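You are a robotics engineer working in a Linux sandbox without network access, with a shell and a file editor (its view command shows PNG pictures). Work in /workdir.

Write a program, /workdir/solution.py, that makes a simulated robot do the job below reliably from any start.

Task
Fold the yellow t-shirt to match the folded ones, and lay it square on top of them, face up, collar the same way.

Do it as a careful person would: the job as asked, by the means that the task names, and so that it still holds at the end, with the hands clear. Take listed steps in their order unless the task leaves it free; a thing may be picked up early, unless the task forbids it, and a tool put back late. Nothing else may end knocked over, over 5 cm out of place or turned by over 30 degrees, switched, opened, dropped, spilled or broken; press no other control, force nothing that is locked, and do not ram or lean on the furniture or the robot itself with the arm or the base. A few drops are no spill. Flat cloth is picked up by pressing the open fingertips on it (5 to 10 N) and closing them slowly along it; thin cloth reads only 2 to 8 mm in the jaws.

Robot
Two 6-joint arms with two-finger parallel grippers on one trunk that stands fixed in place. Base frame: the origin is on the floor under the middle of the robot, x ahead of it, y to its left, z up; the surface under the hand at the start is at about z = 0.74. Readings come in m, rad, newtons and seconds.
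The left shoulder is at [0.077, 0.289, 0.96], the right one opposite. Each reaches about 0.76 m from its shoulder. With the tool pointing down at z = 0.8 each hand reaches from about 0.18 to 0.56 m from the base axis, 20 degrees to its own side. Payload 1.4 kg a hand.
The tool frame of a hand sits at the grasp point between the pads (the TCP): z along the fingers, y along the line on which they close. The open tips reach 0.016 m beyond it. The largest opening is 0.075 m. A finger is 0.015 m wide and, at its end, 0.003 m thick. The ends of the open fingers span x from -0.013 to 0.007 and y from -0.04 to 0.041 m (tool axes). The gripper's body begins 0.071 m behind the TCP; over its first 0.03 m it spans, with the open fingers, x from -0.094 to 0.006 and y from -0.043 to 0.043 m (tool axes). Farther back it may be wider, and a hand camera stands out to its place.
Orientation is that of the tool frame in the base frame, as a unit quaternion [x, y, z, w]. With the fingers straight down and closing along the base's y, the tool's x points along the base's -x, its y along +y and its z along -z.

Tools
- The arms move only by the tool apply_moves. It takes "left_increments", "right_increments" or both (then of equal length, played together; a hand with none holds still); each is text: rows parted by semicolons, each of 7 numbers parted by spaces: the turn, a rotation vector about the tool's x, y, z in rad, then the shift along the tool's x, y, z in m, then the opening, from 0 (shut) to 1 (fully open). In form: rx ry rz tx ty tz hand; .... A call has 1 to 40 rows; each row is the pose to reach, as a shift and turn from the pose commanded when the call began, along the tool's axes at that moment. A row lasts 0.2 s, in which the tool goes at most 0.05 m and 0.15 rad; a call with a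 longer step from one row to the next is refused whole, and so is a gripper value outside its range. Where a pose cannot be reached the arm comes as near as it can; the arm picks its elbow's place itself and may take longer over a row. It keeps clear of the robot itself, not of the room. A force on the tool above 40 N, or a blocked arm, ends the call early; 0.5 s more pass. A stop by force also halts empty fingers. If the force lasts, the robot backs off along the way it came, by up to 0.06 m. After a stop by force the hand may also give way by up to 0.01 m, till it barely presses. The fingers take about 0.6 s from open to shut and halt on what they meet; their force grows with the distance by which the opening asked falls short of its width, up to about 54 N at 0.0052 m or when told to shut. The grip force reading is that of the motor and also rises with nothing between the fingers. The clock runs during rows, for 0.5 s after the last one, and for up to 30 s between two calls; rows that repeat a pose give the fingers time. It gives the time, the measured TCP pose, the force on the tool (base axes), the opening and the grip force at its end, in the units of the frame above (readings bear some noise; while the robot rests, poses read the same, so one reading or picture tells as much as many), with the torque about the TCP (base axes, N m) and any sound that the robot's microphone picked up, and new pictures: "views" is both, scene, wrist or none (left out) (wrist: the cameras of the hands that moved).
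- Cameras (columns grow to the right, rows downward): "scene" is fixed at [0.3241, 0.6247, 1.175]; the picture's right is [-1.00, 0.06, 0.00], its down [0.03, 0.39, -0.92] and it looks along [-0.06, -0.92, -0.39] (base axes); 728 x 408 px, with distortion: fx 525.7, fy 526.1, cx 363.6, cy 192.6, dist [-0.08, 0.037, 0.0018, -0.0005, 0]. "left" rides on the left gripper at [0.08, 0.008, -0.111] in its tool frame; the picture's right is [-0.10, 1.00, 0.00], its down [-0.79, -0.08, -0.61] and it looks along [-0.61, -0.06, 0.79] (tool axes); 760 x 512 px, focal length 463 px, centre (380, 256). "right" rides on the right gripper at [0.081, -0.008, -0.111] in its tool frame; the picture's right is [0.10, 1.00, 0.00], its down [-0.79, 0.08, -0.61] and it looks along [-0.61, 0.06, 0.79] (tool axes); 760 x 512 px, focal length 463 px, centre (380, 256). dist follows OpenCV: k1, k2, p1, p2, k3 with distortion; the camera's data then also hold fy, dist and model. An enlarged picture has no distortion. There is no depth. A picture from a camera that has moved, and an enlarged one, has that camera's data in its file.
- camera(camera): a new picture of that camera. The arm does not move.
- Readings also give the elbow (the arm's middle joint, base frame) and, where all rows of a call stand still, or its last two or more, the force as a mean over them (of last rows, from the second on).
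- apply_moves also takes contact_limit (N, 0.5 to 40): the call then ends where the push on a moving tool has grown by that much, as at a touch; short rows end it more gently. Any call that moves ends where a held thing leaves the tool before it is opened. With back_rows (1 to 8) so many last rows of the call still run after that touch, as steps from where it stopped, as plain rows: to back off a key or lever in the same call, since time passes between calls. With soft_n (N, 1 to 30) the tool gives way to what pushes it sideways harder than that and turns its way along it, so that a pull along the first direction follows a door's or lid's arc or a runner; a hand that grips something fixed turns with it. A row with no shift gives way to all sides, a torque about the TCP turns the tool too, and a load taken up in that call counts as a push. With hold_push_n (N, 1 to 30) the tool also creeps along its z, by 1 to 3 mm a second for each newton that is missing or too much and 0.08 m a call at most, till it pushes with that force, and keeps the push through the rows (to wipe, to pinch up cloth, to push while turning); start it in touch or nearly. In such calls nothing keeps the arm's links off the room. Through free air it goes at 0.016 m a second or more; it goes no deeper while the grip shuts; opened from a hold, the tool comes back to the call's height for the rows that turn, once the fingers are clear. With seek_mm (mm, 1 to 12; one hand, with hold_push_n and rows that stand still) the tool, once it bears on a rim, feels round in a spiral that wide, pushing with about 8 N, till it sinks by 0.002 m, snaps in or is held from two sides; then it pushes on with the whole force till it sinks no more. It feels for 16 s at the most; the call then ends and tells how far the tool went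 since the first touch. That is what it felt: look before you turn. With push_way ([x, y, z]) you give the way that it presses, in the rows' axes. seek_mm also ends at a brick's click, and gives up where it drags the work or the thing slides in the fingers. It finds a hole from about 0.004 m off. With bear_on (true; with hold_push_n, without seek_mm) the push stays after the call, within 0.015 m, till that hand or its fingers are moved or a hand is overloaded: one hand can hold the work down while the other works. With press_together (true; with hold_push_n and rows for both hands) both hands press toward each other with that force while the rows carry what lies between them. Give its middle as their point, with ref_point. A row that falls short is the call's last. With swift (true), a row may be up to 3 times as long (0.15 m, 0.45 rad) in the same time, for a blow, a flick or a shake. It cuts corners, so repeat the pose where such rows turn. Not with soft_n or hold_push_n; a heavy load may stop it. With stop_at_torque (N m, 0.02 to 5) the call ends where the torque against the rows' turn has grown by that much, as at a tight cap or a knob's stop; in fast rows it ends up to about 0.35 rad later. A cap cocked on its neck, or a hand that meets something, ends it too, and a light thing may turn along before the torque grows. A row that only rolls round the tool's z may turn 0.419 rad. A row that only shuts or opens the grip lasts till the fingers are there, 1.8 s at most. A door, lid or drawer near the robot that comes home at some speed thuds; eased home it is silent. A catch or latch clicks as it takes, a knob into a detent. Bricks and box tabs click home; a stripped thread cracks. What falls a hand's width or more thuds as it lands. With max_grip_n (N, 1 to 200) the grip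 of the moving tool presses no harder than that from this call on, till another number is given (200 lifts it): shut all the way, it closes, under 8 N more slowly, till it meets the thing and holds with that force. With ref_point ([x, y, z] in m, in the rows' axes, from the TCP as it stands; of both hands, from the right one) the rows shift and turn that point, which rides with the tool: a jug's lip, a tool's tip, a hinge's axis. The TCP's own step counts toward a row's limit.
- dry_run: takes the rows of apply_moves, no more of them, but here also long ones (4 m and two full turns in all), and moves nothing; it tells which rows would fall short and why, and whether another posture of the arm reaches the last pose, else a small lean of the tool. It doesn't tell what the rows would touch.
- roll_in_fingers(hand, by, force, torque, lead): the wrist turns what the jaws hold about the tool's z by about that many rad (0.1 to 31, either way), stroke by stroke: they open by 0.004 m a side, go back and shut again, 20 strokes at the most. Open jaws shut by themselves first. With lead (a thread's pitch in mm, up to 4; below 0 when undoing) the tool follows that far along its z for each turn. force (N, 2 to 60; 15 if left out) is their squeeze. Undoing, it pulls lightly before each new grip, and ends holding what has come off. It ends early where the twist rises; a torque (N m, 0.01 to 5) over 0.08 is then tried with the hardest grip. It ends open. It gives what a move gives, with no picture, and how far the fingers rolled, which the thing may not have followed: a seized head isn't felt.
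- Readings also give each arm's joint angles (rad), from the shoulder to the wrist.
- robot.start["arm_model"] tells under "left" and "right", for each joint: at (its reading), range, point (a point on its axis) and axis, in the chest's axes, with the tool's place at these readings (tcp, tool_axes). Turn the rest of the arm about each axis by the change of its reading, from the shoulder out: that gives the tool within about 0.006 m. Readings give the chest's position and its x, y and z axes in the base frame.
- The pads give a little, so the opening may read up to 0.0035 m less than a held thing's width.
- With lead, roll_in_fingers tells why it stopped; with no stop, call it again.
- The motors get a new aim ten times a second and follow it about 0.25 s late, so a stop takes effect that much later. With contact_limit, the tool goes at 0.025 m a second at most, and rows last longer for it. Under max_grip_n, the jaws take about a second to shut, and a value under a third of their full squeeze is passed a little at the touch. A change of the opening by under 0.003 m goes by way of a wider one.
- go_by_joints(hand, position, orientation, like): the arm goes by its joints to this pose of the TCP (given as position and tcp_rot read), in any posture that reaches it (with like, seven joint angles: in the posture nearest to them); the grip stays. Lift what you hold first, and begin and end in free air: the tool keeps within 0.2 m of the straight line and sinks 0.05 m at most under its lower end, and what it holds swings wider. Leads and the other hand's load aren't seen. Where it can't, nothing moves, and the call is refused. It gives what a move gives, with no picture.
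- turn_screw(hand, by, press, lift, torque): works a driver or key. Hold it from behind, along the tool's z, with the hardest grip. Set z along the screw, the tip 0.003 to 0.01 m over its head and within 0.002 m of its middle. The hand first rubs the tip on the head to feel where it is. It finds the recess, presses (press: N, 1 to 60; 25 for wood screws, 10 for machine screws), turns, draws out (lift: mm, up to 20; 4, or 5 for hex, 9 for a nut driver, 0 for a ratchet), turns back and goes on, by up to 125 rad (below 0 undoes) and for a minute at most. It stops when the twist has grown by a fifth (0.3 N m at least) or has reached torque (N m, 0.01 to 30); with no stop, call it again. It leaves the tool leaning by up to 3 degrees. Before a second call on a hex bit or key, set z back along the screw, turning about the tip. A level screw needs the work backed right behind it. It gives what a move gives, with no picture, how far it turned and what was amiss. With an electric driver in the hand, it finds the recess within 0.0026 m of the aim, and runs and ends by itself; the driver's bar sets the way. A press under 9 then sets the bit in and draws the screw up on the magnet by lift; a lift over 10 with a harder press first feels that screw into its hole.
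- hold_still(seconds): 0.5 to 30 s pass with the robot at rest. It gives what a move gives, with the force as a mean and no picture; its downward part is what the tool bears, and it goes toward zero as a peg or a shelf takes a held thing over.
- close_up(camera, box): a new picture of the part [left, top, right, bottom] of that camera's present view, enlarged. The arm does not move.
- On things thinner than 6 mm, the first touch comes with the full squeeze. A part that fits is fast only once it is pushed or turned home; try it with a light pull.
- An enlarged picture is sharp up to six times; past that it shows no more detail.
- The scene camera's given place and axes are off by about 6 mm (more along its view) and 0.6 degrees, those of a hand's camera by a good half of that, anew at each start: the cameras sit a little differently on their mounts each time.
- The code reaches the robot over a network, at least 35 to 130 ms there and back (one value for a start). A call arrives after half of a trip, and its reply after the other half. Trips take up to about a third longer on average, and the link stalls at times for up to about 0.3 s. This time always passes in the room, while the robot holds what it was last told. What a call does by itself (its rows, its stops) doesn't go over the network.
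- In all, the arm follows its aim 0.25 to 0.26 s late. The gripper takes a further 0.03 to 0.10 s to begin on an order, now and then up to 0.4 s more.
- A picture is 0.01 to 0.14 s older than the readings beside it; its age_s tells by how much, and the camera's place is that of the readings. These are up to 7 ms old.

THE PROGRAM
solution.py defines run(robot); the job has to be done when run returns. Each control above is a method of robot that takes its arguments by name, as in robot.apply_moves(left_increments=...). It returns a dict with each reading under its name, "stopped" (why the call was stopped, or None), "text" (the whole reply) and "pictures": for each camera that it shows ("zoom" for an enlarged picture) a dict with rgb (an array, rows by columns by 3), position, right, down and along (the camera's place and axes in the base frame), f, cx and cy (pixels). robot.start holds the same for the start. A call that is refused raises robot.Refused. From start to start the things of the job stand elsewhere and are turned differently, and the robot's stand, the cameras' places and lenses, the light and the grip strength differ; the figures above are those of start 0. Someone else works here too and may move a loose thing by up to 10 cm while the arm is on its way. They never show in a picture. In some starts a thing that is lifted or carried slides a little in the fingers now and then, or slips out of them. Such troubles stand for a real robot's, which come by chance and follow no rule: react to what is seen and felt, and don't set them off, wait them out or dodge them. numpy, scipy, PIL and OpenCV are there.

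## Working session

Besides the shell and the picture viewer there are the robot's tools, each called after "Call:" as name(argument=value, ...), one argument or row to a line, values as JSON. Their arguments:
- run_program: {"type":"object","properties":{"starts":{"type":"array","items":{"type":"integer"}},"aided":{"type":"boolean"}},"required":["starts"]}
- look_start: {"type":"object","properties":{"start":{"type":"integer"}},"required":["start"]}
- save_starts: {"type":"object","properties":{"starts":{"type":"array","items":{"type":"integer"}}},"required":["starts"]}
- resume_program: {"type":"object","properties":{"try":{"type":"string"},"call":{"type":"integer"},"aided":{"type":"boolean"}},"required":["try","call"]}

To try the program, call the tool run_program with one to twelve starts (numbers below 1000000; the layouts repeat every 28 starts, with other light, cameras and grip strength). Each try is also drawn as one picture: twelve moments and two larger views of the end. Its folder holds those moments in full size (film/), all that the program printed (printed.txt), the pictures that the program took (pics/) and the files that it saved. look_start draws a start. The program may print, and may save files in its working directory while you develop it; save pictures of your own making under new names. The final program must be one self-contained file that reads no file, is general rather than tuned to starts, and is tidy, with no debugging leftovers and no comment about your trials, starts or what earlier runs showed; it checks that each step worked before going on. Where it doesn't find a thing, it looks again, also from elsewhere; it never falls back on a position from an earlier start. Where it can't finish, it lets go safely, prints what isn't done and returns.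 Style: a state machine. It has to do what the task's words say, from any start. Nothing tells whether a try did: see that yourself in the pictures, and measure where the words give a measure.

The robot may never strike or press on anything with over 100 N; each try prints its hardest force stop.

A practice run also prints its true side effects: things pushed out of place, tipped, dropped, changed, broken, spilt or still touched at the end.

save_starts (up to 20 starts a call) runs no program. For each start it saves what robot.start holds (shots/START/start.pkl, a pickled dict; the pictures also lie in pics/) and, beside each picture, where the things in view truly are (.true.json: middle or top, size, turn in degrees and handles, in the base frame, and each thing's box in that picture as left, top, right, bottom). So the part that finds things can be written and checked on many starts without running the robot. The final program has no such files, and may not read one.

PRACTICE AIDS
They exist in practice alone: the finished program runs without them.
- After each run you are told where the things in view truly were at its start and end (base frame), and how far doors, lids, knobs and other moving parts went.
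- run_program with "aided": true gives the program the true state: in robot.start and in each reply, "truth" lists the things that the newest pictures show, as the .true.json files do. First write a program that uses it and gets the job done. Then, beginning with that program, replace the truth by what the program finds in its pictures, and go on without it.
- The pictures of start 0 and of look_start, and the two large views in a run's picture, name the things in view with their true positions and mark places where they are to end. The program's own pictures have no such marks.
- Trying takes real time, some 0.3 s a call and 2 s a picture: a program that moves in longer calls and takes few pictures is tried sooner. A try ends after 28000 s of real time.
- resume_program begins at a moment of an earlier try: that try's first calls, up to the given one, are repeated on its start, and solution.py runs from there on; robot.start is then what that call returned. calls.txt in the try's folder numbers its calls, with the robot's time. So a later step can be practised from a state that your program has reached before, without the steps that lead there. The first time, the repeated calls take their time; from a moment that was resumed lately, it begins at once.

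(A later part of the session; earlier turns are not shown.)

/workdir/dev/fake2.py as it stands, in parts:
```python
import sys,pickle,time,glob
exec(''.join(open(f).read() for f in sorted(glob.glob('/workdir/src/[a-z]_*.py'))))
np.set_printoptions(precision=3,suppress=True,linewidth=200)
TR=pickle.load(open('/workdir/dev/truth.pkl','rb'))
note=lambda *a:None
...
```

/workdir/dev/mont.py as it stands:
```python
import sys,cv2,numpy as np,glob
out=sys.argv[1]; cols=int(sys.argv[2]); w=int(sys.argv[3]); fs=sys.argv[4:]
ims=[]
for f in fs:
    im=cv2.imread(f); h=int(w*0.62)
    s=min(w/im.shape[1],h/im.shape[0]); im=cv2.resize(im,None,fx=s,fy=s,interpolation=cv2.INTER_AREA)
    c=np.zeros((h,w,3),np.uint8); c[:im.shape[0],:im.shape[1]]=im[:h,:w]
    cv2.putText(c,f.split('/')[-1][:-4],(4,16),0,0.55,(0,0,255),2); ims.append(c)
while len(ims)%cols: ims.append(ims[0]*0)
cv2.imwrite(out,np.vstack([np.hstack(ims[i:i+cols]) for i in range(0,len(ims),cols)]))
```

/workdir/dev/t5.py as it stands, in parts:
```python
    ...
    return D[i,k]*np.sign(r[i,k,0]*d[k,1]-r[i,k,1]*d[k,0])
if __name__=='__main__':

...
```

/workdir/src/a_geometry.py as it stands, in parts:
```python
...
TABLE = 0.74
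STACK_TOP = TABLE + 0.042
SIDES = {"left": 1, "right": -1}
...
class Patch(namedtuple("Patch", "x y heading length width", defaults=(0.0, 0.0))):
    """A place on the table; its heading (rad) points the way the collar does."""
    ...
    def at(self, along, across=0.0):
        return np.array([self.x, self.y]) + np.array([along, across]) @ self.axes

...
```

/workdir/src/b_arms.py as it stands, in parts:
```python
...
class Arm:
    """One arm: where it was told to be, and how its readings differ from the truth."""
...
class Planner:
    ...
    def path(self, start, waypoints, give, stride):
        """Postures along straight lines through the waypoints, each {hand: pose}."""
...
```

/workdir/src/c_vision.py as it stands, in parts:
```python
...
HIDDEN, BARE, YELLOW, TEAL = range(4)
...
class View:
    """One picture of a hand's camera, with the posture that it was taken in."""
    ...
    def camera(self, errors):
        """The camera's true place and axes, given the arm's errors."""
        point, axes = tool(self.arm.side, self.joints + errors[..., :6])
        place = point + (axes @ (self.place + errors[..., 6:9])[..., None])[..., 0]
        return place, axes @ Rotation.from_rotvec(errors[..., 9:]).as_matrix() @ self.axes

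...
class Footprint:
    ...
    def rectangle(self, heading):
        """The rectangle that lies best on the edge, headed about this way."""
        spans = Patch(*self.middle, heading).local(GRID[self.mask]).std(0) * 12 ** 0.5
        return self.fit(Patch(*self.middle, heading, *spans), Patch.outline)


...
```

Call:
run_program(
  starts=[0,1,2,3,4,7,9,10,14,16,24,27],
  aided=true,
)

```text
start 0: the program ran to its end; ended at 34 s after 11 calls; force stops 0; side effects: turtle tee is still touched; picture: runs/008_start0/film.png
truly, at the start (base frame, m): yellow t-shirt middle [0.452, -0.015, 0.742]; folded teal t-shirt middle [0.319, 0.391, 0.771], turned -85.0 degrees; folded orange t-shirt middle [0.331, 0.399, 0.75], turned -88.0 degrees
truly, at the end (base frame, m): yellow t-shirt middle [0.453, -0.015, 0.742]
EXC 406, in play
    self.call(names, rows[first:first + 40], options if first + 40 >= len(rows) else {})
    ~~~~~~~~~^^^^^^^^^^^^^^^^^^^^^^^^^^^^^^^^^^^^^^^^^^^^^^^^^^^^^^^^^^^^^^^^^^^^^^^^^^^
  File "solution.py", line 431, in call
    raise Mishap(trouble)
<run_path>.Mishap: a pose was out of reach

start 1: the program ran to its end; ended at 28 s after 9 calls; force stops 0; side effects: turtle tee is still touched; picture: runs/008_start1/film.png
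truly, at the start (base frame, m): yellow t-shirt middle [0.421, 0.025, 0.742]; folded teal t-shirt middle [0.306, 0.423, 0.771], turned -92.0 degrees; folded orange t-shirt middle [0.316, 0.424, 0.75], turned -95.0 degrees
truly, at the end (base frame, m): yellow t-shirt middle [0.42, 0.027, 0.742]; folded teal t-shirt middle [0.306, 0.423, 0.771], turned -92.0 degrees; folded orange t-shirt middle [0.316, 0.424, 0.75], turned -95.0 degrees
EXC 406, in play
    self.call(names, rows[first:first + 40], options if first + 40 >= len(rows) else {})
    ~~~~~~~~~^^^^^^^^^^^^^^^^^^^^^^^^^^^^^^^^^^^^^^^^^^^^^^^^^^^^^^^^^^^^^^^^^^^^^^^^^^^
  File "solution.py", line 431, in call
    raise Mishap(trouble)
<run_path>.Mishap: a pose was out of reach

start 2: the program ran to its end; ended at 28 s after 9 calls; force stops 0; side effects: turtle tee is still touched; picture: runs/008_start2/film.png
truly, at the start (base frame, m): yellow t-shirt middle [0.421, 0.02, 0.742]; folded teal t-shirt middle [0.369, 0.408, 0.771], turned -74.0 degrees; folded orange t-shirt middle [0.378, 0.419, 0.75], turned -76.0 degrees
truly, at the end (base frame, m): yellow t-shirt middle [0.421, 0.02, 0.742]; folded teal t-shirt middle [0.369, 0.408, 0.771], turned -74.0 degrees
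EXC 406, in play
    self.call(names, rows[first:first + 40], options if first + 40 >= len(rows) else {})
    ~~~~~~~~~^^^^^^^^^^^^^^^^^^^^^^^^^^^^^^^^^^^^^^^^^^^^^^^^^^^^^^^^^^^^^^^^^^^^^^^^^^^
  File "solution.py", line 431, in call
    raise Mishap(trouble)
<run_path>.Mishap: a pose was out of reach

start 3: the program ran to its end; ended at 32 s after 9 calls; force stops 0; side effects: turtle tee is still touched; picture: runs/008_start3/film.png
truly, at the start (base frame, m): yellow t-shirt middle [0.428, 0.002, 0.742]; folded teal t-shirt middle [0.454, 0.387, 0.771], turned -79.0 degrees; folded orange t-shirt middle [0.464, 0.399, 0.75], turned -81.0 degrees
truly, at the end (base frame, m): yellow t-shirt middle [0.428, 0.002, 0.742]
EXC 406, in play
    self.call(names, rows[first:first + 40], options if first + 40 >= len(rows) else {})
    ~~~~~~~~~^^^^^^^^^^^^^^^^^^^^^^^^^^^^^^^^^^^^^^^^^^^^^^^^^^^^^^^^^^^^^^^^^^^^^^^^^^^
  File "solution.py", line 431, in call
    raise Mishap(trouble)
<run_path>.Mishap: a pose was out of reach

start 4: the program ran to its end; ended at 34 s after 11 calls; force stops 0; side effects: turtle tee is still touched; picture: runs/008_start4/film.png
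truly, at the start (base frame, m): yellow t-shirt middle [0.46, -0.121, 0.742]; folded teal t-shirt middle [0.454, 0.327, 0.771], turned -87.0 degrees; folded orange t-shirt middle [0.464, 0.332, 0.75], turned -90.0 degrees
truly, at the end (base frame, m): yellow t-shirt middle [0.458, -0.114, 0.743]
EXC 406, in play
    self.call(names, rows[first:first + 40], options if first + 40 >= len(rows) else {})
    ~~~~~~~~~^^^^^^^^^^^^^^^^^^^^^^^^^^^^^^^^^^^^^^^^^^^^^^^^^^^^^^^^^^^^^^^^^^^^^^^^^^^
  File "solution.py", line 431, in call
    raise Mishap(trouble)
<run_path>.Mishap: a pose was out of reach

start 7: the program ran to its end; ended at 29 s after 9 calls; force stops 0; side effects: turtle tee is still touched; picture: runs/008_start7/film.png
truly, at the start (base frame, m): yellow t-shirt middle [0.444, 0.011, 0.742]; folded teal t-shirt middle [0.344, 0.402, 0.771], turned -107.0 degrees; folded orange t-shirt middle [0.353, 0.404, 0.75], turned -110.0 degrees
truly, at the end (base frame, m): yellow t-shirt middle [0.444, 0.011, 0.742]; folded teal t-shirt middle [0.344, 0.402, 0.771], turned -107.0 degrees; folded orange t-shirt middle [0.353, 0.404, 0.75], turned -110.0 degrees
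EXC 406, in play
    self.call(names, rows[first:first + 40], options if first + 40 >= len(rows) else {})
    ~~~~~~~~~^^^^^^^^^^^^^^^^^^^^^^^^^^^^^^^^^^^^^^^^^^^^^^^^^^^^^^^^^^^^^^^^^^^^^^^^^^^
  File "solution.py", line 431, in call
    raise Mishap(trouble)
<run_path>.Mishap: a pose was out of reach

start 9: the program ran to its end; ended at 28 s after 9 calls; force stops 0; side effects: turtle tee is still touched; picture: runs/008_start9/film.png
truly, at the start (base frame, m): yellow t-shirt middle [0.434, 0.008, 0.742]; folded teal t-shirt middle [0.337, 0.401, 0.771], turned -71.0 degrees; folded orange t-shirt middle [0.345, 0.411, 0.75], turned -73.0 degrees
truly, at the end (base frame, m): yellow t-shirt middle [0.436, 0.008, 0.742]
EXC 406, in play
    self.call(names, rows[first:first + 40], options if first + 40 >= len(rows) else {})
    ~~~~~~~~~^^^^^^^^^^^^^^^^^^^^^^^^^^^^^^^^^^^^^^^^^^^^^^^^^^^^^^^^^^^^^^^^^^^^^^^^^^^
  File "solution.py", line 431, in call
    raise Mishap(trouble)
<run_path>.Mishap: a pose was out of reach

start 10: the program ran to its end; ended at 29 s after 10 calls; force stops 0; side effects: none; picture: runs/008_start10/film.png
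truly, at the start (base frame, m): yellow t-shirt middle [0.451, 0.027, 0.742]; folded teal t-shirt middle [0.291, 0.37, 0.771], turned -76.0 degrees; folded orange t-shirt middle [0.301, 0.382, 0.75], turned -79.0 degrees
truly, at the end (base frame, m): yellow t-shirt middle [0.451, 0.027, 0.742]; folded teal t-shirt middle [0.291, 0.37, 0.771], turned -76.0 degrees; folded orange t-shirt middle [0.301, 0.382, 0.75], turned -79.0 degrees
EXC ution.py", line 518, in survey
    self.find_stack(Footprint(views, TEAL, STACK_TOP).middle)
    ~~~~~~~~~~~~~~~^^^^^^^^^^^^^^^^^^^^^^^^^^^^^^^^^^^^^^^^^^
  File "solution.py", line 533, in find_stack
    raise Mishap("the stack is not in full view")
<run_path>.Mishap: the stack is not in full view

start 14: the program ran to its end; ended at 111 s after 31 calls; force stops 0; side effects: none; picture: runs/008_start14/film.png
truly, at the start (base frame, m): yellow t-shirt middle [0.476, -0.121, 0.742]; folded teal t-shirt middle [0.349, 0.253, 0.771], turned -83.0 degrees; folded orange t-shirt middle [0.36, 0.262, 0.75], turned -86.0 degrees
truly, at the end (base frame, m): yellow t-shirt middle [0.357, 0.26, 0.796]; folded teal t-shirt middle [0.349, 0.253, 0.771], turned -83.0 degrees; folded orange t-shirt middle [0.36, 0.262, 0.75], turned -86.0 degrees

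start 16: the program ran to its end; ended at 29 s after 10 calls; force stops 0; side effects: none; picture: runs/008_start16/film.png
truly, at the start (base frame, m): yellow t-shirt middle [0.446, 0.034, 0.742]; folded teal t-shirt middle [0.284, 0.432, 0.771], turned -88.0 degrees; folded orange t-shirt middle [0.294, 0.437, 0.75], turned -90.0 degrees
truly, at the end (base frame, m): yellow t-shirt middle [0.446, 0.034, 0.742]; folded teal t-shirt middle [0.284, 0.432, 0.771], turned -88.0 degrees; folded orange t-shirt middle [0.294, 0.437, 0.75], turned -90.0 degrees
EXC ution.py", line 518, in survey
    self.find_stack(Footprint(views, TEAL, STACK_TOP).middle)
    ~~~~~~~~~~~~~~~^^^^^^^^^^^^^^^^^^^^^^^^^^^^^^^^^^^^^^^^^^
  File "solution.py", line 533, in find_stack
    raise Mishap("the stack is not in full view")
<run_path>.Mishap: the stack is not in full view

start 24: the program ran to its end; ended at 115 s after 31 calls; force stops 0; side effects: none; picture: runs/008_start24/film.png
truly, at the start (base frame, m): yellow t-shirt middle [0.488, -0.08, 0.742]; folded teal t-shirt middle [0.478, 0.343, 0.771], turned -89.0 degrees; folded orange t-shirt middle [0.488, 0.347, 0.75], turned -91.0 degrees
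truly, at the end (base frame, m): yellow t-shirt middle [0.479, 0.342, 0.793]; folded teal t-shirt middle [0.478, 0.343, 0.771], turned -89.0 degrees; folded orange t-shirt middle [0.488, 0.347, 0.75], turned -91.0 degrees

start 27: the program ran to its end; ended at 111 s after 31 calls; force stops 0; side effects: none; picture: runs/008_start27/film.png
truly, at the start (base frame, m): yellow t-shirt middle [0.524, -0.087, 0.742]; folded teal t-shirt middle [0.465, 0.321, 0.771], turned -89.0 degrees; folded orange t-shirt middle [0.475, 0.324, 0.75], turned -92.0 degrees
truly, at the end (base frame, m): yellow t-shirt middle [0.475, 0.325, 0.797]; folded teal t-shirt middle [0.465, 0.321, 0.771], turned -89.0 degrees; folded orange t-shirt middle [0.475, 0.324, 0.75], turned -92.0 degrees
```

```bash
cd /workdir; grep -h "out of reach" runs/008_*/out.txt | grep TEXT | cut -c1-220; cut -c1-220 runs/008_start14/out.txt; grep '##' runs/008_start{10,16,24,27}/out.txt | cut -c1-220
```

```text
   TEXT right hand out of reach, approached as far as the arm can: row 4 (row 4: the arm would meet the robot's body; short by 0.011 m and 0.017 rad)
   TEXT right hand out of reach, approached as far as the arm can: row 4 (row 4: the arm would meet the robot's body; short by 0.014 m and 0.035 rad)
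   TEXT right hand out of reach, approached as far as the arm can: row 4 (row 4: the arm would meet the robot's body; short by 0.012 m and 0.017 rad)
   TEXT right hand out of reach, approached as far as the arm can: row 4 (row 4: the arm would meet the robot's body; short by 0.012 m and 0.017 rad)
   TEXT right hand out of reach, approached as far as the arm can: row 10 (row 10: the arm would meet the robot's body; short by 0.003 m and 0.0 rad)
   TEXT right hand out of reach, approached as far as the arm can: row 4 (row 4: the arm would meet the robot's body; short by 0.013 m and 0.017 rad)
   TEXT right hand out of reach, approached as far as the arm can: row 5 (row 5: the arm would meet the robot's body; short by 0.013 m and 0.035 rad)
   truth {'centre': [0.476, -0.121, 0.742], 'corners': [[0.23, 0.023, 0.742], [0.261, -0.309, 0.742], [0.614, -0.362, 0.743], [0.567, 0.14, 0.743]], 'top_z': 0.749}
   truth {'centre': [0.349, 0.253, 0.771], 'yaw': -83.0}
[1 survey/travel] t=3.0 real=6 
   truth {'centre': [0.476, -0.121, 0.742], 'corners': [[0.23, 0.023, 0.742], [0.261, -0.309, 0.742], [0.614, -0.362, 0.743], [0.567, 0.14, 0.743]], 'top_z': 0.749}
   truth {'centre': [0.349, 0.253, 0.771], 'yaw': -83.0}
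[2 survey/travel] t=7.0 real=6 
   truth {'centre': [0.476, -0.121, 0.742], 'corners': [[0.23, 0.023, 0.742], [0.261, -0.309, 0.742], [0.614, -0.362, 0.743], [0.567, 0.14, 0.743]], 'top_z': 0.749}
   truth {'centre': [0.349, 0.253, 0.771], 'yaw': -83.0}
[3 survey/travel] t=10.5 real=5 
   truth {'centre': [0.476, -0.121, 0.742], 'corners': [[0.23, 0.023, 0.742], [0.261, -0.309, 0.742], [0.614, -0.362, 0.743], [0.567, 0.14, 0.743]], 'top_z': 0.749}
[4 survey/travel] t=13.9 real=5 
   truth {'centre': [0.476, -0.121, 0.742], 'corners': [[0.23, 0.023, 0.742], [0.261, -0.309, 0.742], [0.614, -0.362, 0.743], [0.567, 0.14, 0.743]], 'top_z': 0.749}
   truth {'centre': [0.349, 0.253, 0.771], 'yaw': -83.0}
## shirt Patch(0.235 -0.150 3.2deg L0.000 W0.000) [ 1.5  0.5 -0.7 -1.4 -1.6  0.3 -1.3 -0.7 -1.8] [-0.6  0.3  0.5  3.1  3.8 -0.2 -0.6 -1.5 -1.6]
[5 find_stack/travel] t=21.1 real=7 
   truth {'centre': [0.476, -0.121, 0.742], 'corners': [[0.23, 0.023, 0.742], [0.261, -0.309, 0.742], [0.614, -0.362, 0.743], [0.567, 0.14, 0.743]], 'top_z': 0.749}
   truth {'centre': [0.349, 0.253, 0.771], 'yaw': -83.0}
[6 find_stack/travel] t=22.8 real=3 
   truth {'centre': [0.476, -0.121, 0.742], 'corners': [[0.23, 0.023, 0.742], [0.261, -0.309, 0.742], [0.614, -0.362, 0.743], [0.567, 0.14, 0.743]], 'top_z': 0.749}
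   truth {'centre': [0.349, 0.253, 0.771], 'yaw': -83.0}
## stack Patch(0.343 0.243 4.9deg L0.204 W0.174) 0.0029 0.8376 0.0354
[7 find_stack/travel] t=24.9 real=4 
   truth {'centre': [0.476, -0.121, 0.742], 'corners': [[0.23, 0.023, 0.742], [0.261, -0.309, 0.742], [0.614, -0.362, 0.743], [0.567, 0.14, 0.743]], 'top_z': 0.749}
   truth {'centre': [0.349, 0.253, 0.771], 'yaw': -83.0}
[8 find_stack/travel] t=26.5 real=3 
   truth {'centre': [0.476, -0.121, 0.742], 'corners': [[0.23, 0.023, 0.742], [0.261, -0.309, 0.742], [0.614, -0.362, 0.743], [0.567, 0.14, 0.743]], 'top_z': 0.749}
   truth {'centre': [0.349, 0.253, 0.771], 'yaw': -83.0}
## stack Patch(0.341 0.239 5.5deg L0.204 W0.173) 0.0035 1.0000 0.0359
[9 fold_sides/travel] t=30.5 real=7 
   truth {'centre': [0.476, -0.121, 0.742], 'corners': [[0.23, 0.023, 0.742], [0.261, -0.309, 0.742], [0.614, -0.362, 0.743], [0.567, 0.14, 0.743]], 'top_z': 0.749}
   truth {'centre': [0.349, 0.253, 0.771], 'yaw': -83.0}
[10 fold_sides/pinch] t=32.1 real=1 
   l tip [ 0.61  -0.033  0.776] ang [ 1. 40. -2.] F [2.  0.5 2.2] w 0.0351 gf 0
   r tip [ 0.251 -0.053  0.768] ang [ 4. -8. -0.] F [0.9 0.2 2.3] w 0.0350 gf 0
   truth {'centre': [0.476, -0.121, 0.742], 'corners': [[0.23, 0.023, 0.742], [0.261, -0.309, 0.742], [0.614, -0.362, 0.743], [0.567, 0.14, 0.743]], 'top_z': 0.749}
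   truth {'centre': [0.349, 0.253, 0.771], 'yaw': -83.0}
[11 fold_sides/pinch] t=35.0 real=56 
   l tip [ 0.613 -0.033  0.746] ang [ 1. 42.  0.] F [ 1.  -1.3 13. ] w 0.0031 gf 45
   r tip [ 0.254 -0.048  0.741] ang [ 3. -8.  0.] F [ 1.2 -0.4 13. ] w 0.0031 gf 47
   truth {'centre': [0.476, -0.114, 0.743], 'corners': [[0.235, 0.001, 0.753], [0.256, -0.289, 0.742], [0.608, -0.35, 0.742], [0.579, 0.123, 0.743]], 'top_z': 0.759}
   truth {'centre': [0.349, 0.253, 0.771], 'yaw': -83.0}
[12 fold_sides/carry] t=44.7 real=141 
   l tip [0.598 0.107 0.76 ] ang [ 4. 25.  1.] F [-4.4  1.1  1.6] w 0.0028 gf 44
   r tip [0.241 0.078 0.757] ang [ 3. -6.  3.] F [-4.5 -7.6  1.9] w 0.0030 gf 46
   truth {'centre': [0.457, 0.029, 0.748], 'corners': [[0.222, 0.088, 0.742], [0.245, -0.107, 0.749], [0.665, -0.02, 0.748], [0.627, 0.144, 0.751]], 'top_z': 0.773}
   truth {'centre': [0.349, 0.253, 0.771], 'yaw': -83.0}
[13 fold_sides/let_go] t=47.0 real=32 
   l tip [0.604 0.105 0.829] ang [ 3. 28. -1.] F [-1.2  0.5 -2.3] w 0.0351 gf 0
   r tip [0.242 0.086 0.83 ] ang [ 3. -7.  6.] F [-0.6  0.5 -2.4] w 0.0350 gf 0
   truth {'centre': [0.457, 0.031, 0.747], 'corners': [[0.223, 0.104, 0.746], [0.242, -0.099, 0.749], [0.665, -0.022, 0.748], [0.631, 0.145, 0.747]], 'top_z': 0.763}
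   truth {'centre': [0.349, 0.253, 0.771], 'yaw': -83.0}
[14 measure/travel] t=51.6 real=7 
   truth {'centre': [0.457, 0.031, 0.747], 'corners': [[0.223, 0.104, 0.746], [0.242, -0.099, 0.749], [0.665, -0.022, 0.748], [0.631, 0.145, 0.747]], 'top_z': 0.763}
   truth {'centre': [0.349, 0.253, 0.771], 'yaw': -83.0}
[15 measure/travel] t=54.8 real=5 
   truth {'centre': [0.457, 0.031, 0.747], 'corners': [[0.223, 0.104, 0.746], [0.242, -0.099, 0.749], [0.665, -0.022, 0.748], [0.631, 0.145, 0.747]], 'top_z': 0.763}
   truth {'centre': [0.349, 0.253, 0.771], 'yaw': -83.0}
## measure Patch(0.428 0.018 4.9deg L0.407 W0.185) 0.0085 0.9445 0.0753
[16 halve/travel] t=58.6 real=6 
   truth {'centre': [0.457, 0.031, 0.747], 'corners': [[0.223, 0.104, 0.746], [0.242, -0.099, 0.749], [0.665, -0.022, 0.748], [0.631, 0.145, 0.747]], 'top_z': 0.763}
   truth {'centre': [0.349, 0.253, 0.771], 'yaw': -83.0}
[17 halve/pinch] t=60.2 real=2 
   l tip [0.419 0.081 0.777] ang [-85.  33.  -1.] F [1.6 1.1 1.8] w 0.0497 gf 0
   r tip [ 0.437 -0.041  0.78 ] ang [95. 34.  0.] F [ 0.6 -0.9  3.1] w 0.0499 gf 0
   truth {'centre': [0.457, 0.031, 0.747], 'corners': [[0.223, 0.104, 0.746], [0.242, -0.099, 0.749], [0.665, -0.022, 0.748], [0.631, 0.145, 0.747]], 'top_z': 0.763}
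   truth {'centre': [0.349, 0.253, 0.771], 'yaw': -83.0}
[18 halve/pinch] t=63.2 real=50 
   l tip [0.429 0.066 0.746] ang [-86.  28.   1.] F [-4.4  1.5 12.3] w 0.0065 gf 20
   r tip [ 0.435 -0.035  0.746] ang [95. 43. -1.] F [-1.6 -0.9 14.2] w 0.0048 gf 50
   truth {'centre': [0.457, 0.032, 0.747], 'corners': [[0.256, 0.117, 0.742], [0.269, -0.092, 0.751], [0.649, -0.026, 0.75], [0.615, 0.142, 0.748]], 'top_z': 0.766}
   truth {'centre': [0.349, 0.253, 0.771], 'yaw': -83.0}
[19 halve/carry] t=71.0 real=187 
   l tip [0.275 0.058 0.766] ang [-87.  33.  -1.] F [1.  0.6 4.6] w 0.0052 gf 51
   r tip [ 0.283 -0.053  0.757] ang [96. 38.  3.] F [ 4.5 -0.3  1.8] w 0.0048 gf 51
   truth {'centre': [0.354, 0.02, 0.755], 'corners': [[0.261, 0.101, 0.749], [0.298, -0.089, 0.741], [0.483, -0.062, 0.756], [0.452, 0.126, 0.747]], 'top_z': 0.783}
   truth {'centre': [0.349, 0.253, 0.771], 'yaw': -83.0}
[20 halve/let_go] t=73.2 real=44 
   l tip [0.277 0.06  0.842] ang [-85.  34.   0.] F [-1.7 -1.  -2.9] w 0.0502 gf 0
   r tip [ 0.28  -0.051  0.841] ang [96. 40.  1.] F [-0.7 -0.4 -2.6] w 0.0499 gf 0
   truth {'centre': [0.366, 0.025, 0.755], 'corners': [[0.266, 0.103, 0.759], [0.296, -0.081, 0.764], [0.496, -0.056, 0.749], [0.463, 0.133, 0.746]], 'top_z': 0.785}
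   truth {'centre': [0.349, 0.253, 0.771], 'yaw': -83.0}
[21 measure/travel] t=76.0 real=7 
   truth {'centre': [0.366, 0.025, 0.755], 'corners': [[0.266, 0.104, 0.759], [0.296, -0.081, 0.764], [0.496, -0.056, 0.749], [0.463, 0.133, 0.746]], 'top_z': 0.785}
   truth {'centre': [0.349, 0.253, 0.771], 'yaw': -83.0}
[22 measure/travel] t=78.2 real=4 
   truth {'centre': [0.366, 0.025, 0.755], 'corners': [[0.266, 0.104, 0.759], [0.296, -0.081, 0.764], [0.496, -0.056, 0.749], [0.463, 0.133, 0.746]], 'top_z': 0.785}
   truth {'centre': [0.349, 0.253, 0.771], 'yaw': -83.0}
## measure Patch(0.374 0.015 8.2deg L0.220 W0.209) 0.0068 1.0000 0.0462
[23 lay_on_stack/travel] t=82.2 real=4 
   truth {'centre': [0.366, 0.025, 0.755], 'corners': [[0.266, 0.104, 0.759], [0.296, -0.081, 0.764], [0.496, -0.056, 0.749], [0.463, 0.133, 0.746]], 'top_z': 0.785}
   truth {'centre': [0.349, 0.253, 0.771], 'yaw': -83.0}
[24 lay_on_stack/travel] t=84.9 real=5 
   truth {'centre': [0.366, 0.025, 0.755], 'corners': [[0.266, 0.104, 0.759], [0.296, -0.081, 0.764], [0.496, -0.056, 0.749], [0.463, 0.133, 0.746]], 'top_z': 0.785}
   truth {'centre': [0.349, 0.253, 0.771], 'yaw': -83.0}
[25 lay_on_stack/pinch] t=86.2 real=2 
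   l tip [0.276 0.001 0.789] ang [-82.  -1.  -1.] F [0.9 0.  2.3] w 0.0450 gf 0
   truth {'centre': [0.366, 0.025, 0.755], 'corners': [[0.266, 0.104, 0.759], [0.296, -0.081, 0.764], [0.496, -0.056, 0.749], [0.463, 0.133, 0.746]], 'top_z': 0.785}
   truth {'centre': [0.349, 0.253, 0.771], 'yaw': -83.0}
[26 lay_on_stack/pinch] t=90.3 real=52 
   l tip [ 0.289 -0.     0.745] ang [-82.  -1.   4.] F [ 0.2  0.5 13.8] w 0.0052 gf 31
   truth {'centre': [0.363, 0.024, 0.755], 'corners': [[0.262, 0.097, 0.764], [0.284, -0.077, 0.763], [0.492, -0.057, 0.756], [0.461, 0.131, 0.747]], 'top_z': 0.784}
   truth {'centre': [0.349, 0.253, 0.771], 'yaw': -83.0}
[27 lay_on_stack/carry] t=99.8 real=125 
   l tip [0.269 0.238 0.803] ang [-85.  -2.  -3.] F [ 6.1  0.  -1.7] w 0.0040 gf 51
   truth {'centre': [0.356, 0.26, 0.797], 'corners': [[0.274, 0.331, 0.792], [0.262, 0.159, 0.797], [0.479, 0.214, 0.79], [0.459, 0.384, 0.754]], 'top_z': 0.835}
   truth {'centre': [0.349, 0.253, 0.771], 'yaw': -83.0}
[28 lay_on_stack/let_go] t=102.2 real=25 
   l tip [0.274 0.231 0.886] ang [-84.   1.   0.] F [-0.1  1.3 -3.4] w 0.0447 gf 0
   truth {'centre': [0.357, 0.26, 0.796], 'corners': [[0.274, 0.331, 0.793], [0.26, 0.157, 0.786], [0.481, 0.215, 0.785], [0.464, 0.382, 0.761]], 'top_z': 0.838}
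   truth {'centre': [0.349, 0.253, 0.771], 'yaw': -83.0}
[29 check/travel] t=106.2 real=4 
   truth {'centre': [0.357, 0.26, 0.796], 'corners': [[0.274, 0.331, 0.793], [0.26, 0.157, 0.786], [0.481, 0.215, 0.785], [0.464, 0.382, 0.761]], 'top_z': 0.838}
   truth {'centre': [0.349, 0.253, 0.771], 'yaw': -83.0}
[30 check/travel] t=108.0 real=3 
   truth {'centre': [0.357, 0.26, 0.796], 'corners': [[0.274, 0.331, 0.793], [0.26, 0.157, 0.786], [0.481, 0.215, 0.785], [0.464, 0.382, 0.761]], 'top_z': 0.838}
   truth {'centre': [0.349, 0.253, 0.771], 'yaw': -83.0}
[31 check/travel] t=111.4 real=5 
   truth {'centre': [0.357, 0.26, 0.796], 'corners': [[0.274, 0.331, 0.793], [0.26, 0.157, 0.786], [0.481, 0.215, 0.785], [0.464, 0.382, 0.761]], 'top_z': 0.838}
   truth {'centre': [0.349, 0.253, 0.771], 'yaw': -83.0}
## final Patch(0.018 0.011 0.0deg L0.204 W0.203) 0.0088 1.0000 0.0405
runs/008_start10/out.txt:## shirt Patch(0.221 0.001 6.6deg L0.000 W0.000) [ 0.3  0.7 -0.3  0.2  1.3 -1.8  2.4  0.9 -3. ] [ 0.4  0.5 -0.8  0.2  0.2 -3.1  3.4  0.1 -3.7]
runs/008_start10/out.txt:## stack Patch(0.284 0.372 13.9deg L0.206 W0.172) 0.0031 0.8732 0.0355
runs/008_start10/out.txt:## stack Patch(0.284 0.372 14.5deg L0.206 W0.173) 0.0028 0.8601 0.0351
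runs/008_start10/out.txt:## stack Patch(0.284 0.372 14.4deg L0.206 W0.173) 0.0028 0.8576 0.0352
runs/008_start16/out.txt:## shirt Patch(0.218 0.022 3.4deg L0.000 W0.000) [ 0.4  0.6 -0.5 -1.1  1.1 -1.1  0.7 -0.2 -2.3] [-0.5  0.6  0.6 -1.1 -0.8  1.1 -0.7  1.9  1.3]
runs/008_start16/out.txt:## stack Patch(0.287 0.433 1.7deg L0.200 W0.174) 0.0033 0.7740 0.0341
runs/008_start16/out.txt:## stack Patch(0.284 0.431 2.8deg L0.206 W0.174) 0.0031 0.8674 0.0356
runs/008_start16/out.txt:## stack Patch(0.284 0.431 2.9deg L0.205 W0.174) 0.0034 0.8674 0.0355
runs/008_start24/out.txt:## shirt Patch(0.249 -0.081 0.9deg L0.000 W0.000) [-0.7  0.7  0.1  2.8 -1.2 -4.4 -1.   1.8 -1.9] [ 0.1 -0.   0.4  1.1 -1.1 -1.2  1.6 -1.3 -5. ]
runs/008_start24/out.txt:## stack Patch(0.457 0.351 1.6deg L0.204 W0.173) 0.0032 1.0000 0.0357
runs/008_start24/out.txt:## stack Patch(0.456 0.350 1.6deg L0.203 W0.171) 0.0031 0.9802 0.0352
runs/008_start24/out.txt:## measure Patch(0.460 0.048 3.0deg L0.426 W0.184) 0.0047 0.9434 0.0784
runs/008_start24/out.txt:## measure Patch(0.393 0.037 -0.5deg L0.212 W0.204) 0.0082 1.0000 0.0430
runs/008_start24/out.txt:## final Patch(0.013 0.007 -9.6deg L0.192 W0.228) 0.0118 0.9054 0.0438
runs/008_start27/out.txt:## shirt Patch(0.291 -0.099 2.7deg L0.000 W0.000) [ 0.4  0.3  0.4 -0.6  0.6 -2.1 -0.8 -1.8 -0.4] [ 0.1  0.5  0.  -0.6  0.9  2.5 -0.5 -0.3 -0.3]
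runs/008_start27/out.txt:## stack Patch(0.459 0.323 1.0deg L0.206 W0.175) 0.0036 1.0000 0.0366
runs/008_start27/out.txt:## stack Patch(0.458 0.322 0.9deg L0.206 W0.174) 0.0030 0.9944 0.0365
runs/008_start27/out.txt:## measure Patch(0.503 0.048 3.9deg L0.422 W0.199) 0.0037 0.9855 0.0848
runs/008_start27/out.txt:## measure Patch(0.439 0.031 6.7deg L0.213 W0.239) 0.0102 1.0000 0.0504
runs/008_start27/out.txt:## final Patch(0.018 0.004 -8.5deg L0.213 W0.199) 0.0091 1.0000 0.0409
```

View /workdir/runs/008_start14/film.png

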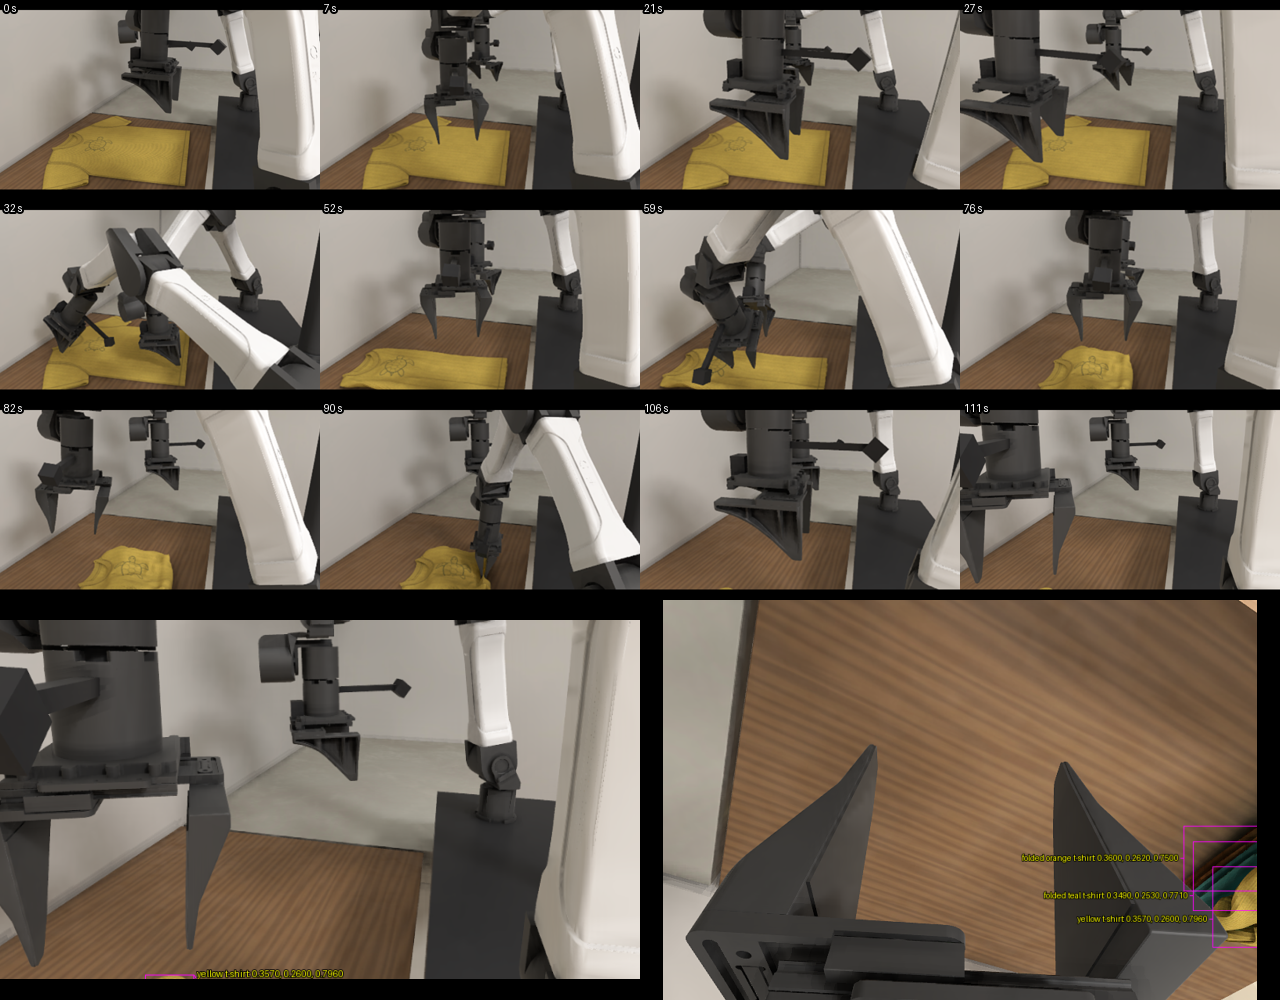

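```bash
cd /workdir; ls runs/008_start14/pics/*.png | tr '\n' ' '; python3 dev/mont.py dev/m.png 4 480 $(for s in 14 24 27; do for k in 014_left 015_right 021_left 022_right 024_left 029_left 030_left 031_left; do ls runs/008_start$s/pics/$k.png; done; done)
```

```text
runs/008_start14/pics/000_left.png runs/008_start14/pics/000_right.png runs/008_start14/pics/000_scene.png runs/008_start14/pics/001_left.png runs/008_start14/pics/001_right.png runs/008_start14/pics/002_left.png runs/008_start14/pics/002_right.png runs/008_start14/pics/004_left.png runs/008_start14/pics/004_right.png runs/008_start14/pics/005_left.png runs/008_start14/pics/005_right.png runs/008_start14/pics/007_left.png runs/008_start14/pics/009_left.png runs/008_start14/pics/010_left.png runs/008_start14/pics/011_left.png runs/008_start14/pics/013_left.png runs/008_start14/pics/013_right.png runs/008_start14/pics/020_left.png runs/008_start14/pics/020_right.png runs/008_start14/pics/022_left.png runs/008_start14/pics/022_right.png runs/008_start14/pics/023_left.png runs/008_start14/pics/023_right.png runs/008_start14/pics/030_left.png runs/008_start14/pics/030_right.png runs/008_start14/pics/032_left.png runs/008_start14/pics/032_right.png runs/008_start14/pics/035_left.png runs/008_start14/pics/042_left.png runs/008_start14/pics/044_left.png runs/008_start14/pics/045_left.png ls: cannot access 'runs/008_start14/pics/014_left.png': No such file or directory
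ls: cannot access 'runs/008_start14/pics/015_right.png': No such file or directory
ls: cannot access 'runs/008_start14/pics/021_left.png': No such file or directory
ls: cannot access 'runs/008_start14/pics/024_left.png': No such file or directory
ls: cannot access 'runs/008_start14/pics/029_left.png': No such file or directory
ls: cannot access 'runs/008_start14/pics/031_left.png': No such file or directory
ls: cannot access 'runs/008_start24/pics/014_left.png': No such file or directory
ls: cannot access 'runs/008_start24/pics/015_right.png': No such file or directory
ls: cannot access 'runs/008_start24/pics/021_left.png': No such file or directory
ls: cannot access 'runs/008_start24/pics/024_left.png': No such file or directory
ls: cannot access 'runs/008_start24/pics/029_left.png': No such file or directory
ls: cannot access 'runs/008_start24/pics/030_left.png': No such file or directory
ls: cannot access 'runs/008_start27/pics/014_left.png': No such file or directory
ls: cannot access 'runs/008_start27/pics/015_right.png': No such file or directory
ls: cannot access 'runs/008_start27/pics/021_left.png': No such file or directory
ls: cannot access 'runs/008_start27/pics/024_left.png': No such file or directory
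ls: cannot access 'runs/008_start27/pics/029_left.png': No such file or directory
ls: cannot access 'runs/008_start27/pics/031_left.png': No such file or directory
```

View /workdir/dev/m.png

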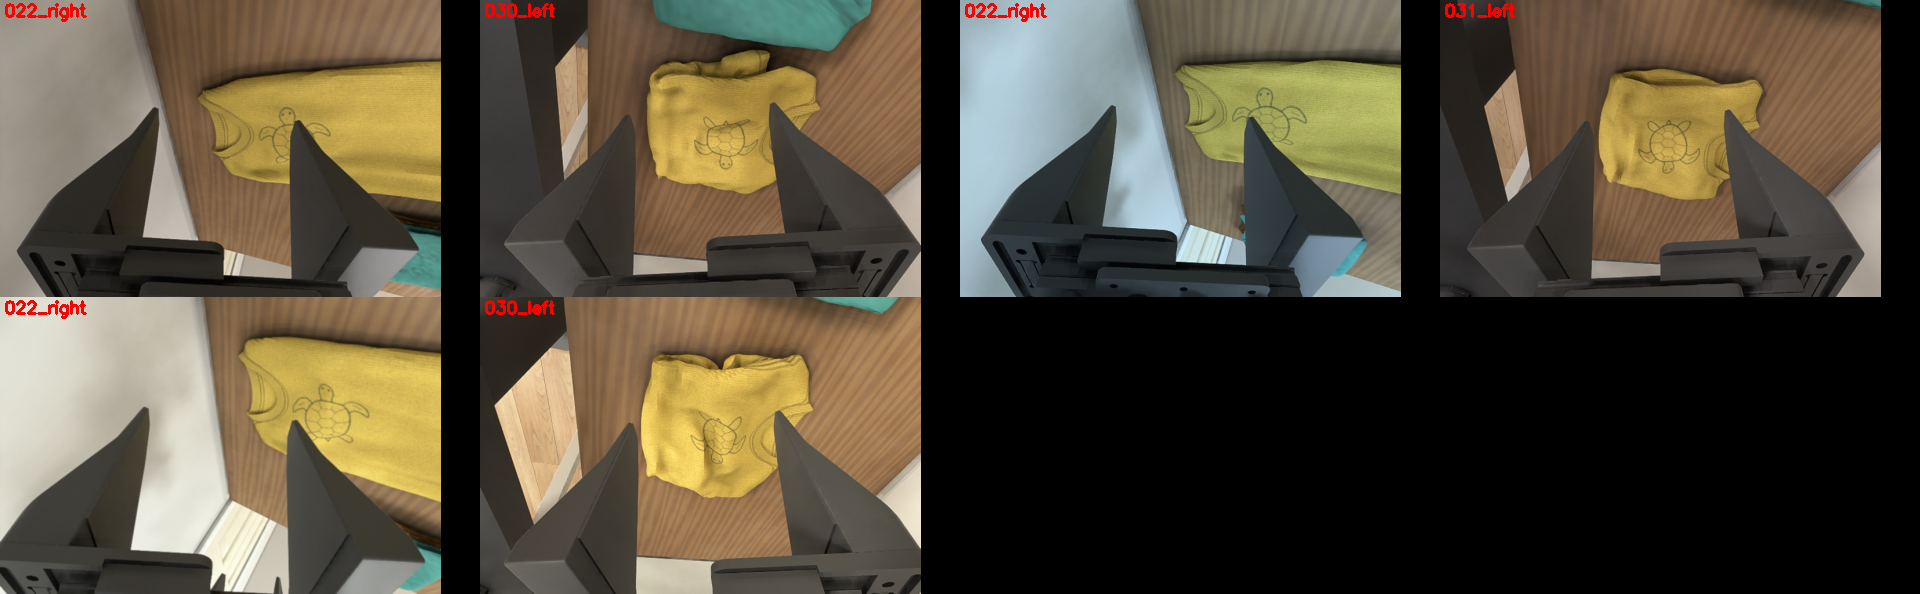

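```bash
cd /workdir; cat > dev/tv.py <<'E'
"""tv.py run [starts] : top-view mosaics of every look group of a run"""
import sys,glob,pickle,re,os
exec(''.join(open('/workdir/src/'+f).read() for f in ('a_geometry.py','b_arms.py','c_vision.py')))
TR=pickle.load(open('/workdir/dev/truth.pkl','rb'))
def load(d,n):
    L=pickle.load(open(f'{d}/r{n:03d}.pkl','rb'))
    for p in L['pictures'].values(): p['rgb']=cv2.imdecode(p['rgb'],-1)
    return L
def views(d,ns,arms):
    V=[]
    for n in ns:
        L=load(d,n)
        for h in SIDES:
            if h in L['pictures']:
                v=View(arms[h],L,L['pictures'][h]); v.rgb=L['pictures'][h]['rgb']; V.append(v)
    return V
def getarms(d):
    L=load(d,0); arms={n:Arm(n,L) for n in SIDES}
    if os.path.exists(d+'/errors.pkl'):
        for n,e in pickle.load(open(d+'/errors.pkl','rb')).items(): arms[n].errors=e
    return arms
def mosaic(V,patch,z,half=(0.16,0.16),res=0.001):
    G=np.stack(np.meshgrid(np.arange(half[0],-half[0],-res),np.arange(half[1],-half[1],-res),indexing='ij'),-1)@patch.axes+patch.at(0)
    out=np.zeros(G.shape[:2]+(3,),np.float32); W=np.zeros(G.shape[:2],np.float32)+1e-12
    for v in V:
        place,axes=v.camera(v.arm.errors); seen=(G-place[:2])@axes[:2]+(z-place[2])*axes[2]
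        px=np.clip(seen[...,:2]/np.maximum(seen[...,2:],1e-3)*v.focal+v.centre,-5,5000).astype(np.float32)
        lab=cv2.remap(v.labels,px[...,0],px[...,1],cv2.INTER_NEAREST,borderValue=0); im=cv2.remap(v.rgb,px[...,0],px[...,1],cv2.INTER_LINEAR).astype(np.float32)
        g=(np.abs(np.log((v.rgb[...,0]+2.)/(v.rgb[...,2]+2.)))<0.3)&(v.rgb.max(-1)<140); g[:256]=0
        wb=np.median(v.rgb[g],0); im*=wb.mean()/wb; y=v.rgb[v.labels==YELLOW]
        if len(y): im*=200/np.median(y[:,0]*wb.mean()/wb[0])
        w=np.where(lab==0,1e-9,np.exp(-np.linalg.norm(G-place[:2],axis=-1)/0.008*0.3)+1e-8); out+=im*w[...,None]; W+=w
    return np.clip(out/W[...,None],0,255).astype(np.uint8)[...,::-1].copy()
def groups(d):
    G=[];cur=[]
    for l in open(d+'/out.txt'):
        m=re.match(r'\[(\d+) (\w+)/(\w+)\]',l)
        if m:
            if m[3]=='travel' and m[2] in('measure','check','find_stack','inspect'): cur.append(int(m[1]))
            else: cur=[]
        m=re.match(r'## (measure|final|stack) Patch\((\S+) (\S+) (\S+)deg L(\S+) W(\S+)\)',l)
        if m: G.append((m[1],cur,Patch(float(m[2]),float(m[3]),np.radians(float(m[4])),float(m[5]),float(m[6])))); cur=[]
    return G
def truths(d,n):
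    T=load(d,n).get('truth')
    if not T: return None
    T=T['things'] if isinstance(T,dict) else T
    return ([t for t in T if 'yellow' in t['name']]+[None])[0]
if __name__=='__main__':
    run=sys.argv[1]; ds=[f'/workdir/runs/{run}_start{s}' for s in sys.argv[2:]] or sorted(glob.glob(f'/workdir/runs/{run}_start*'),key=lambda d:int(d.split('start')[1]))
    cols=[]
    for d in ds:
        arms=getarms(d); tiles=[]; S=None
        for kind,ns,p in groups(d):
            if kind=='stack': S=p; continue
            V=views(d,ns,arms); long=p.length>0.3; half=(0.24 if long else 0.16,0.155)
            im=mosaic(V,S if kind=='final' else p,STACK_TOP+0.015 if kind=='final' else TABLE+(0.01 if long else 0.02),half)
            c=np.array([half[1],half[0]])*1000; l=0.43 if long else S.length
            cv2.rectangle(im,(c-[S.width*500,l*500]).astype(int),(c+[S.width*500,l*500]).astype(int),(255,0,0),1)
            t=truths(d,ns[-1]); cv2.putText(im,'%s L%.0f W%.0f %s'%(d.split('start')[1],p.length*1000,p.width*1000,'z%.0f'%((t['top_z']-(STACK_TOP if kind=='final' else TABLE))*1000) if t else ''),(2,16),0,0.55,(255,255,255),2)
            if kind=='final': cv2.putText(im,'%.0f %.0f %.0fdeg'%(p.x*1000,p.y*1000,np.degrees(p.heading)),(2,im.shape[0]-6),0,0.55,(255,255,255),2)
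            tiles.append(im)
        if tiles: cols.append(np.vstack(tiles))
    H=max(c.shape[0] for c in cols); cols=[np.pad(c,((0,H-c.shape[0]),(0,4),(0,0))) for c in cols]
    for k in range(0,len(cols),6): cv2.imwrite('/workdir/dev/m%s.png'%('' if k==0 else k//6+1),np.hstack(cols[k:k+6]))
E
python3 dev/tv.py 008 14 24 27
```

```text
(no output)
```

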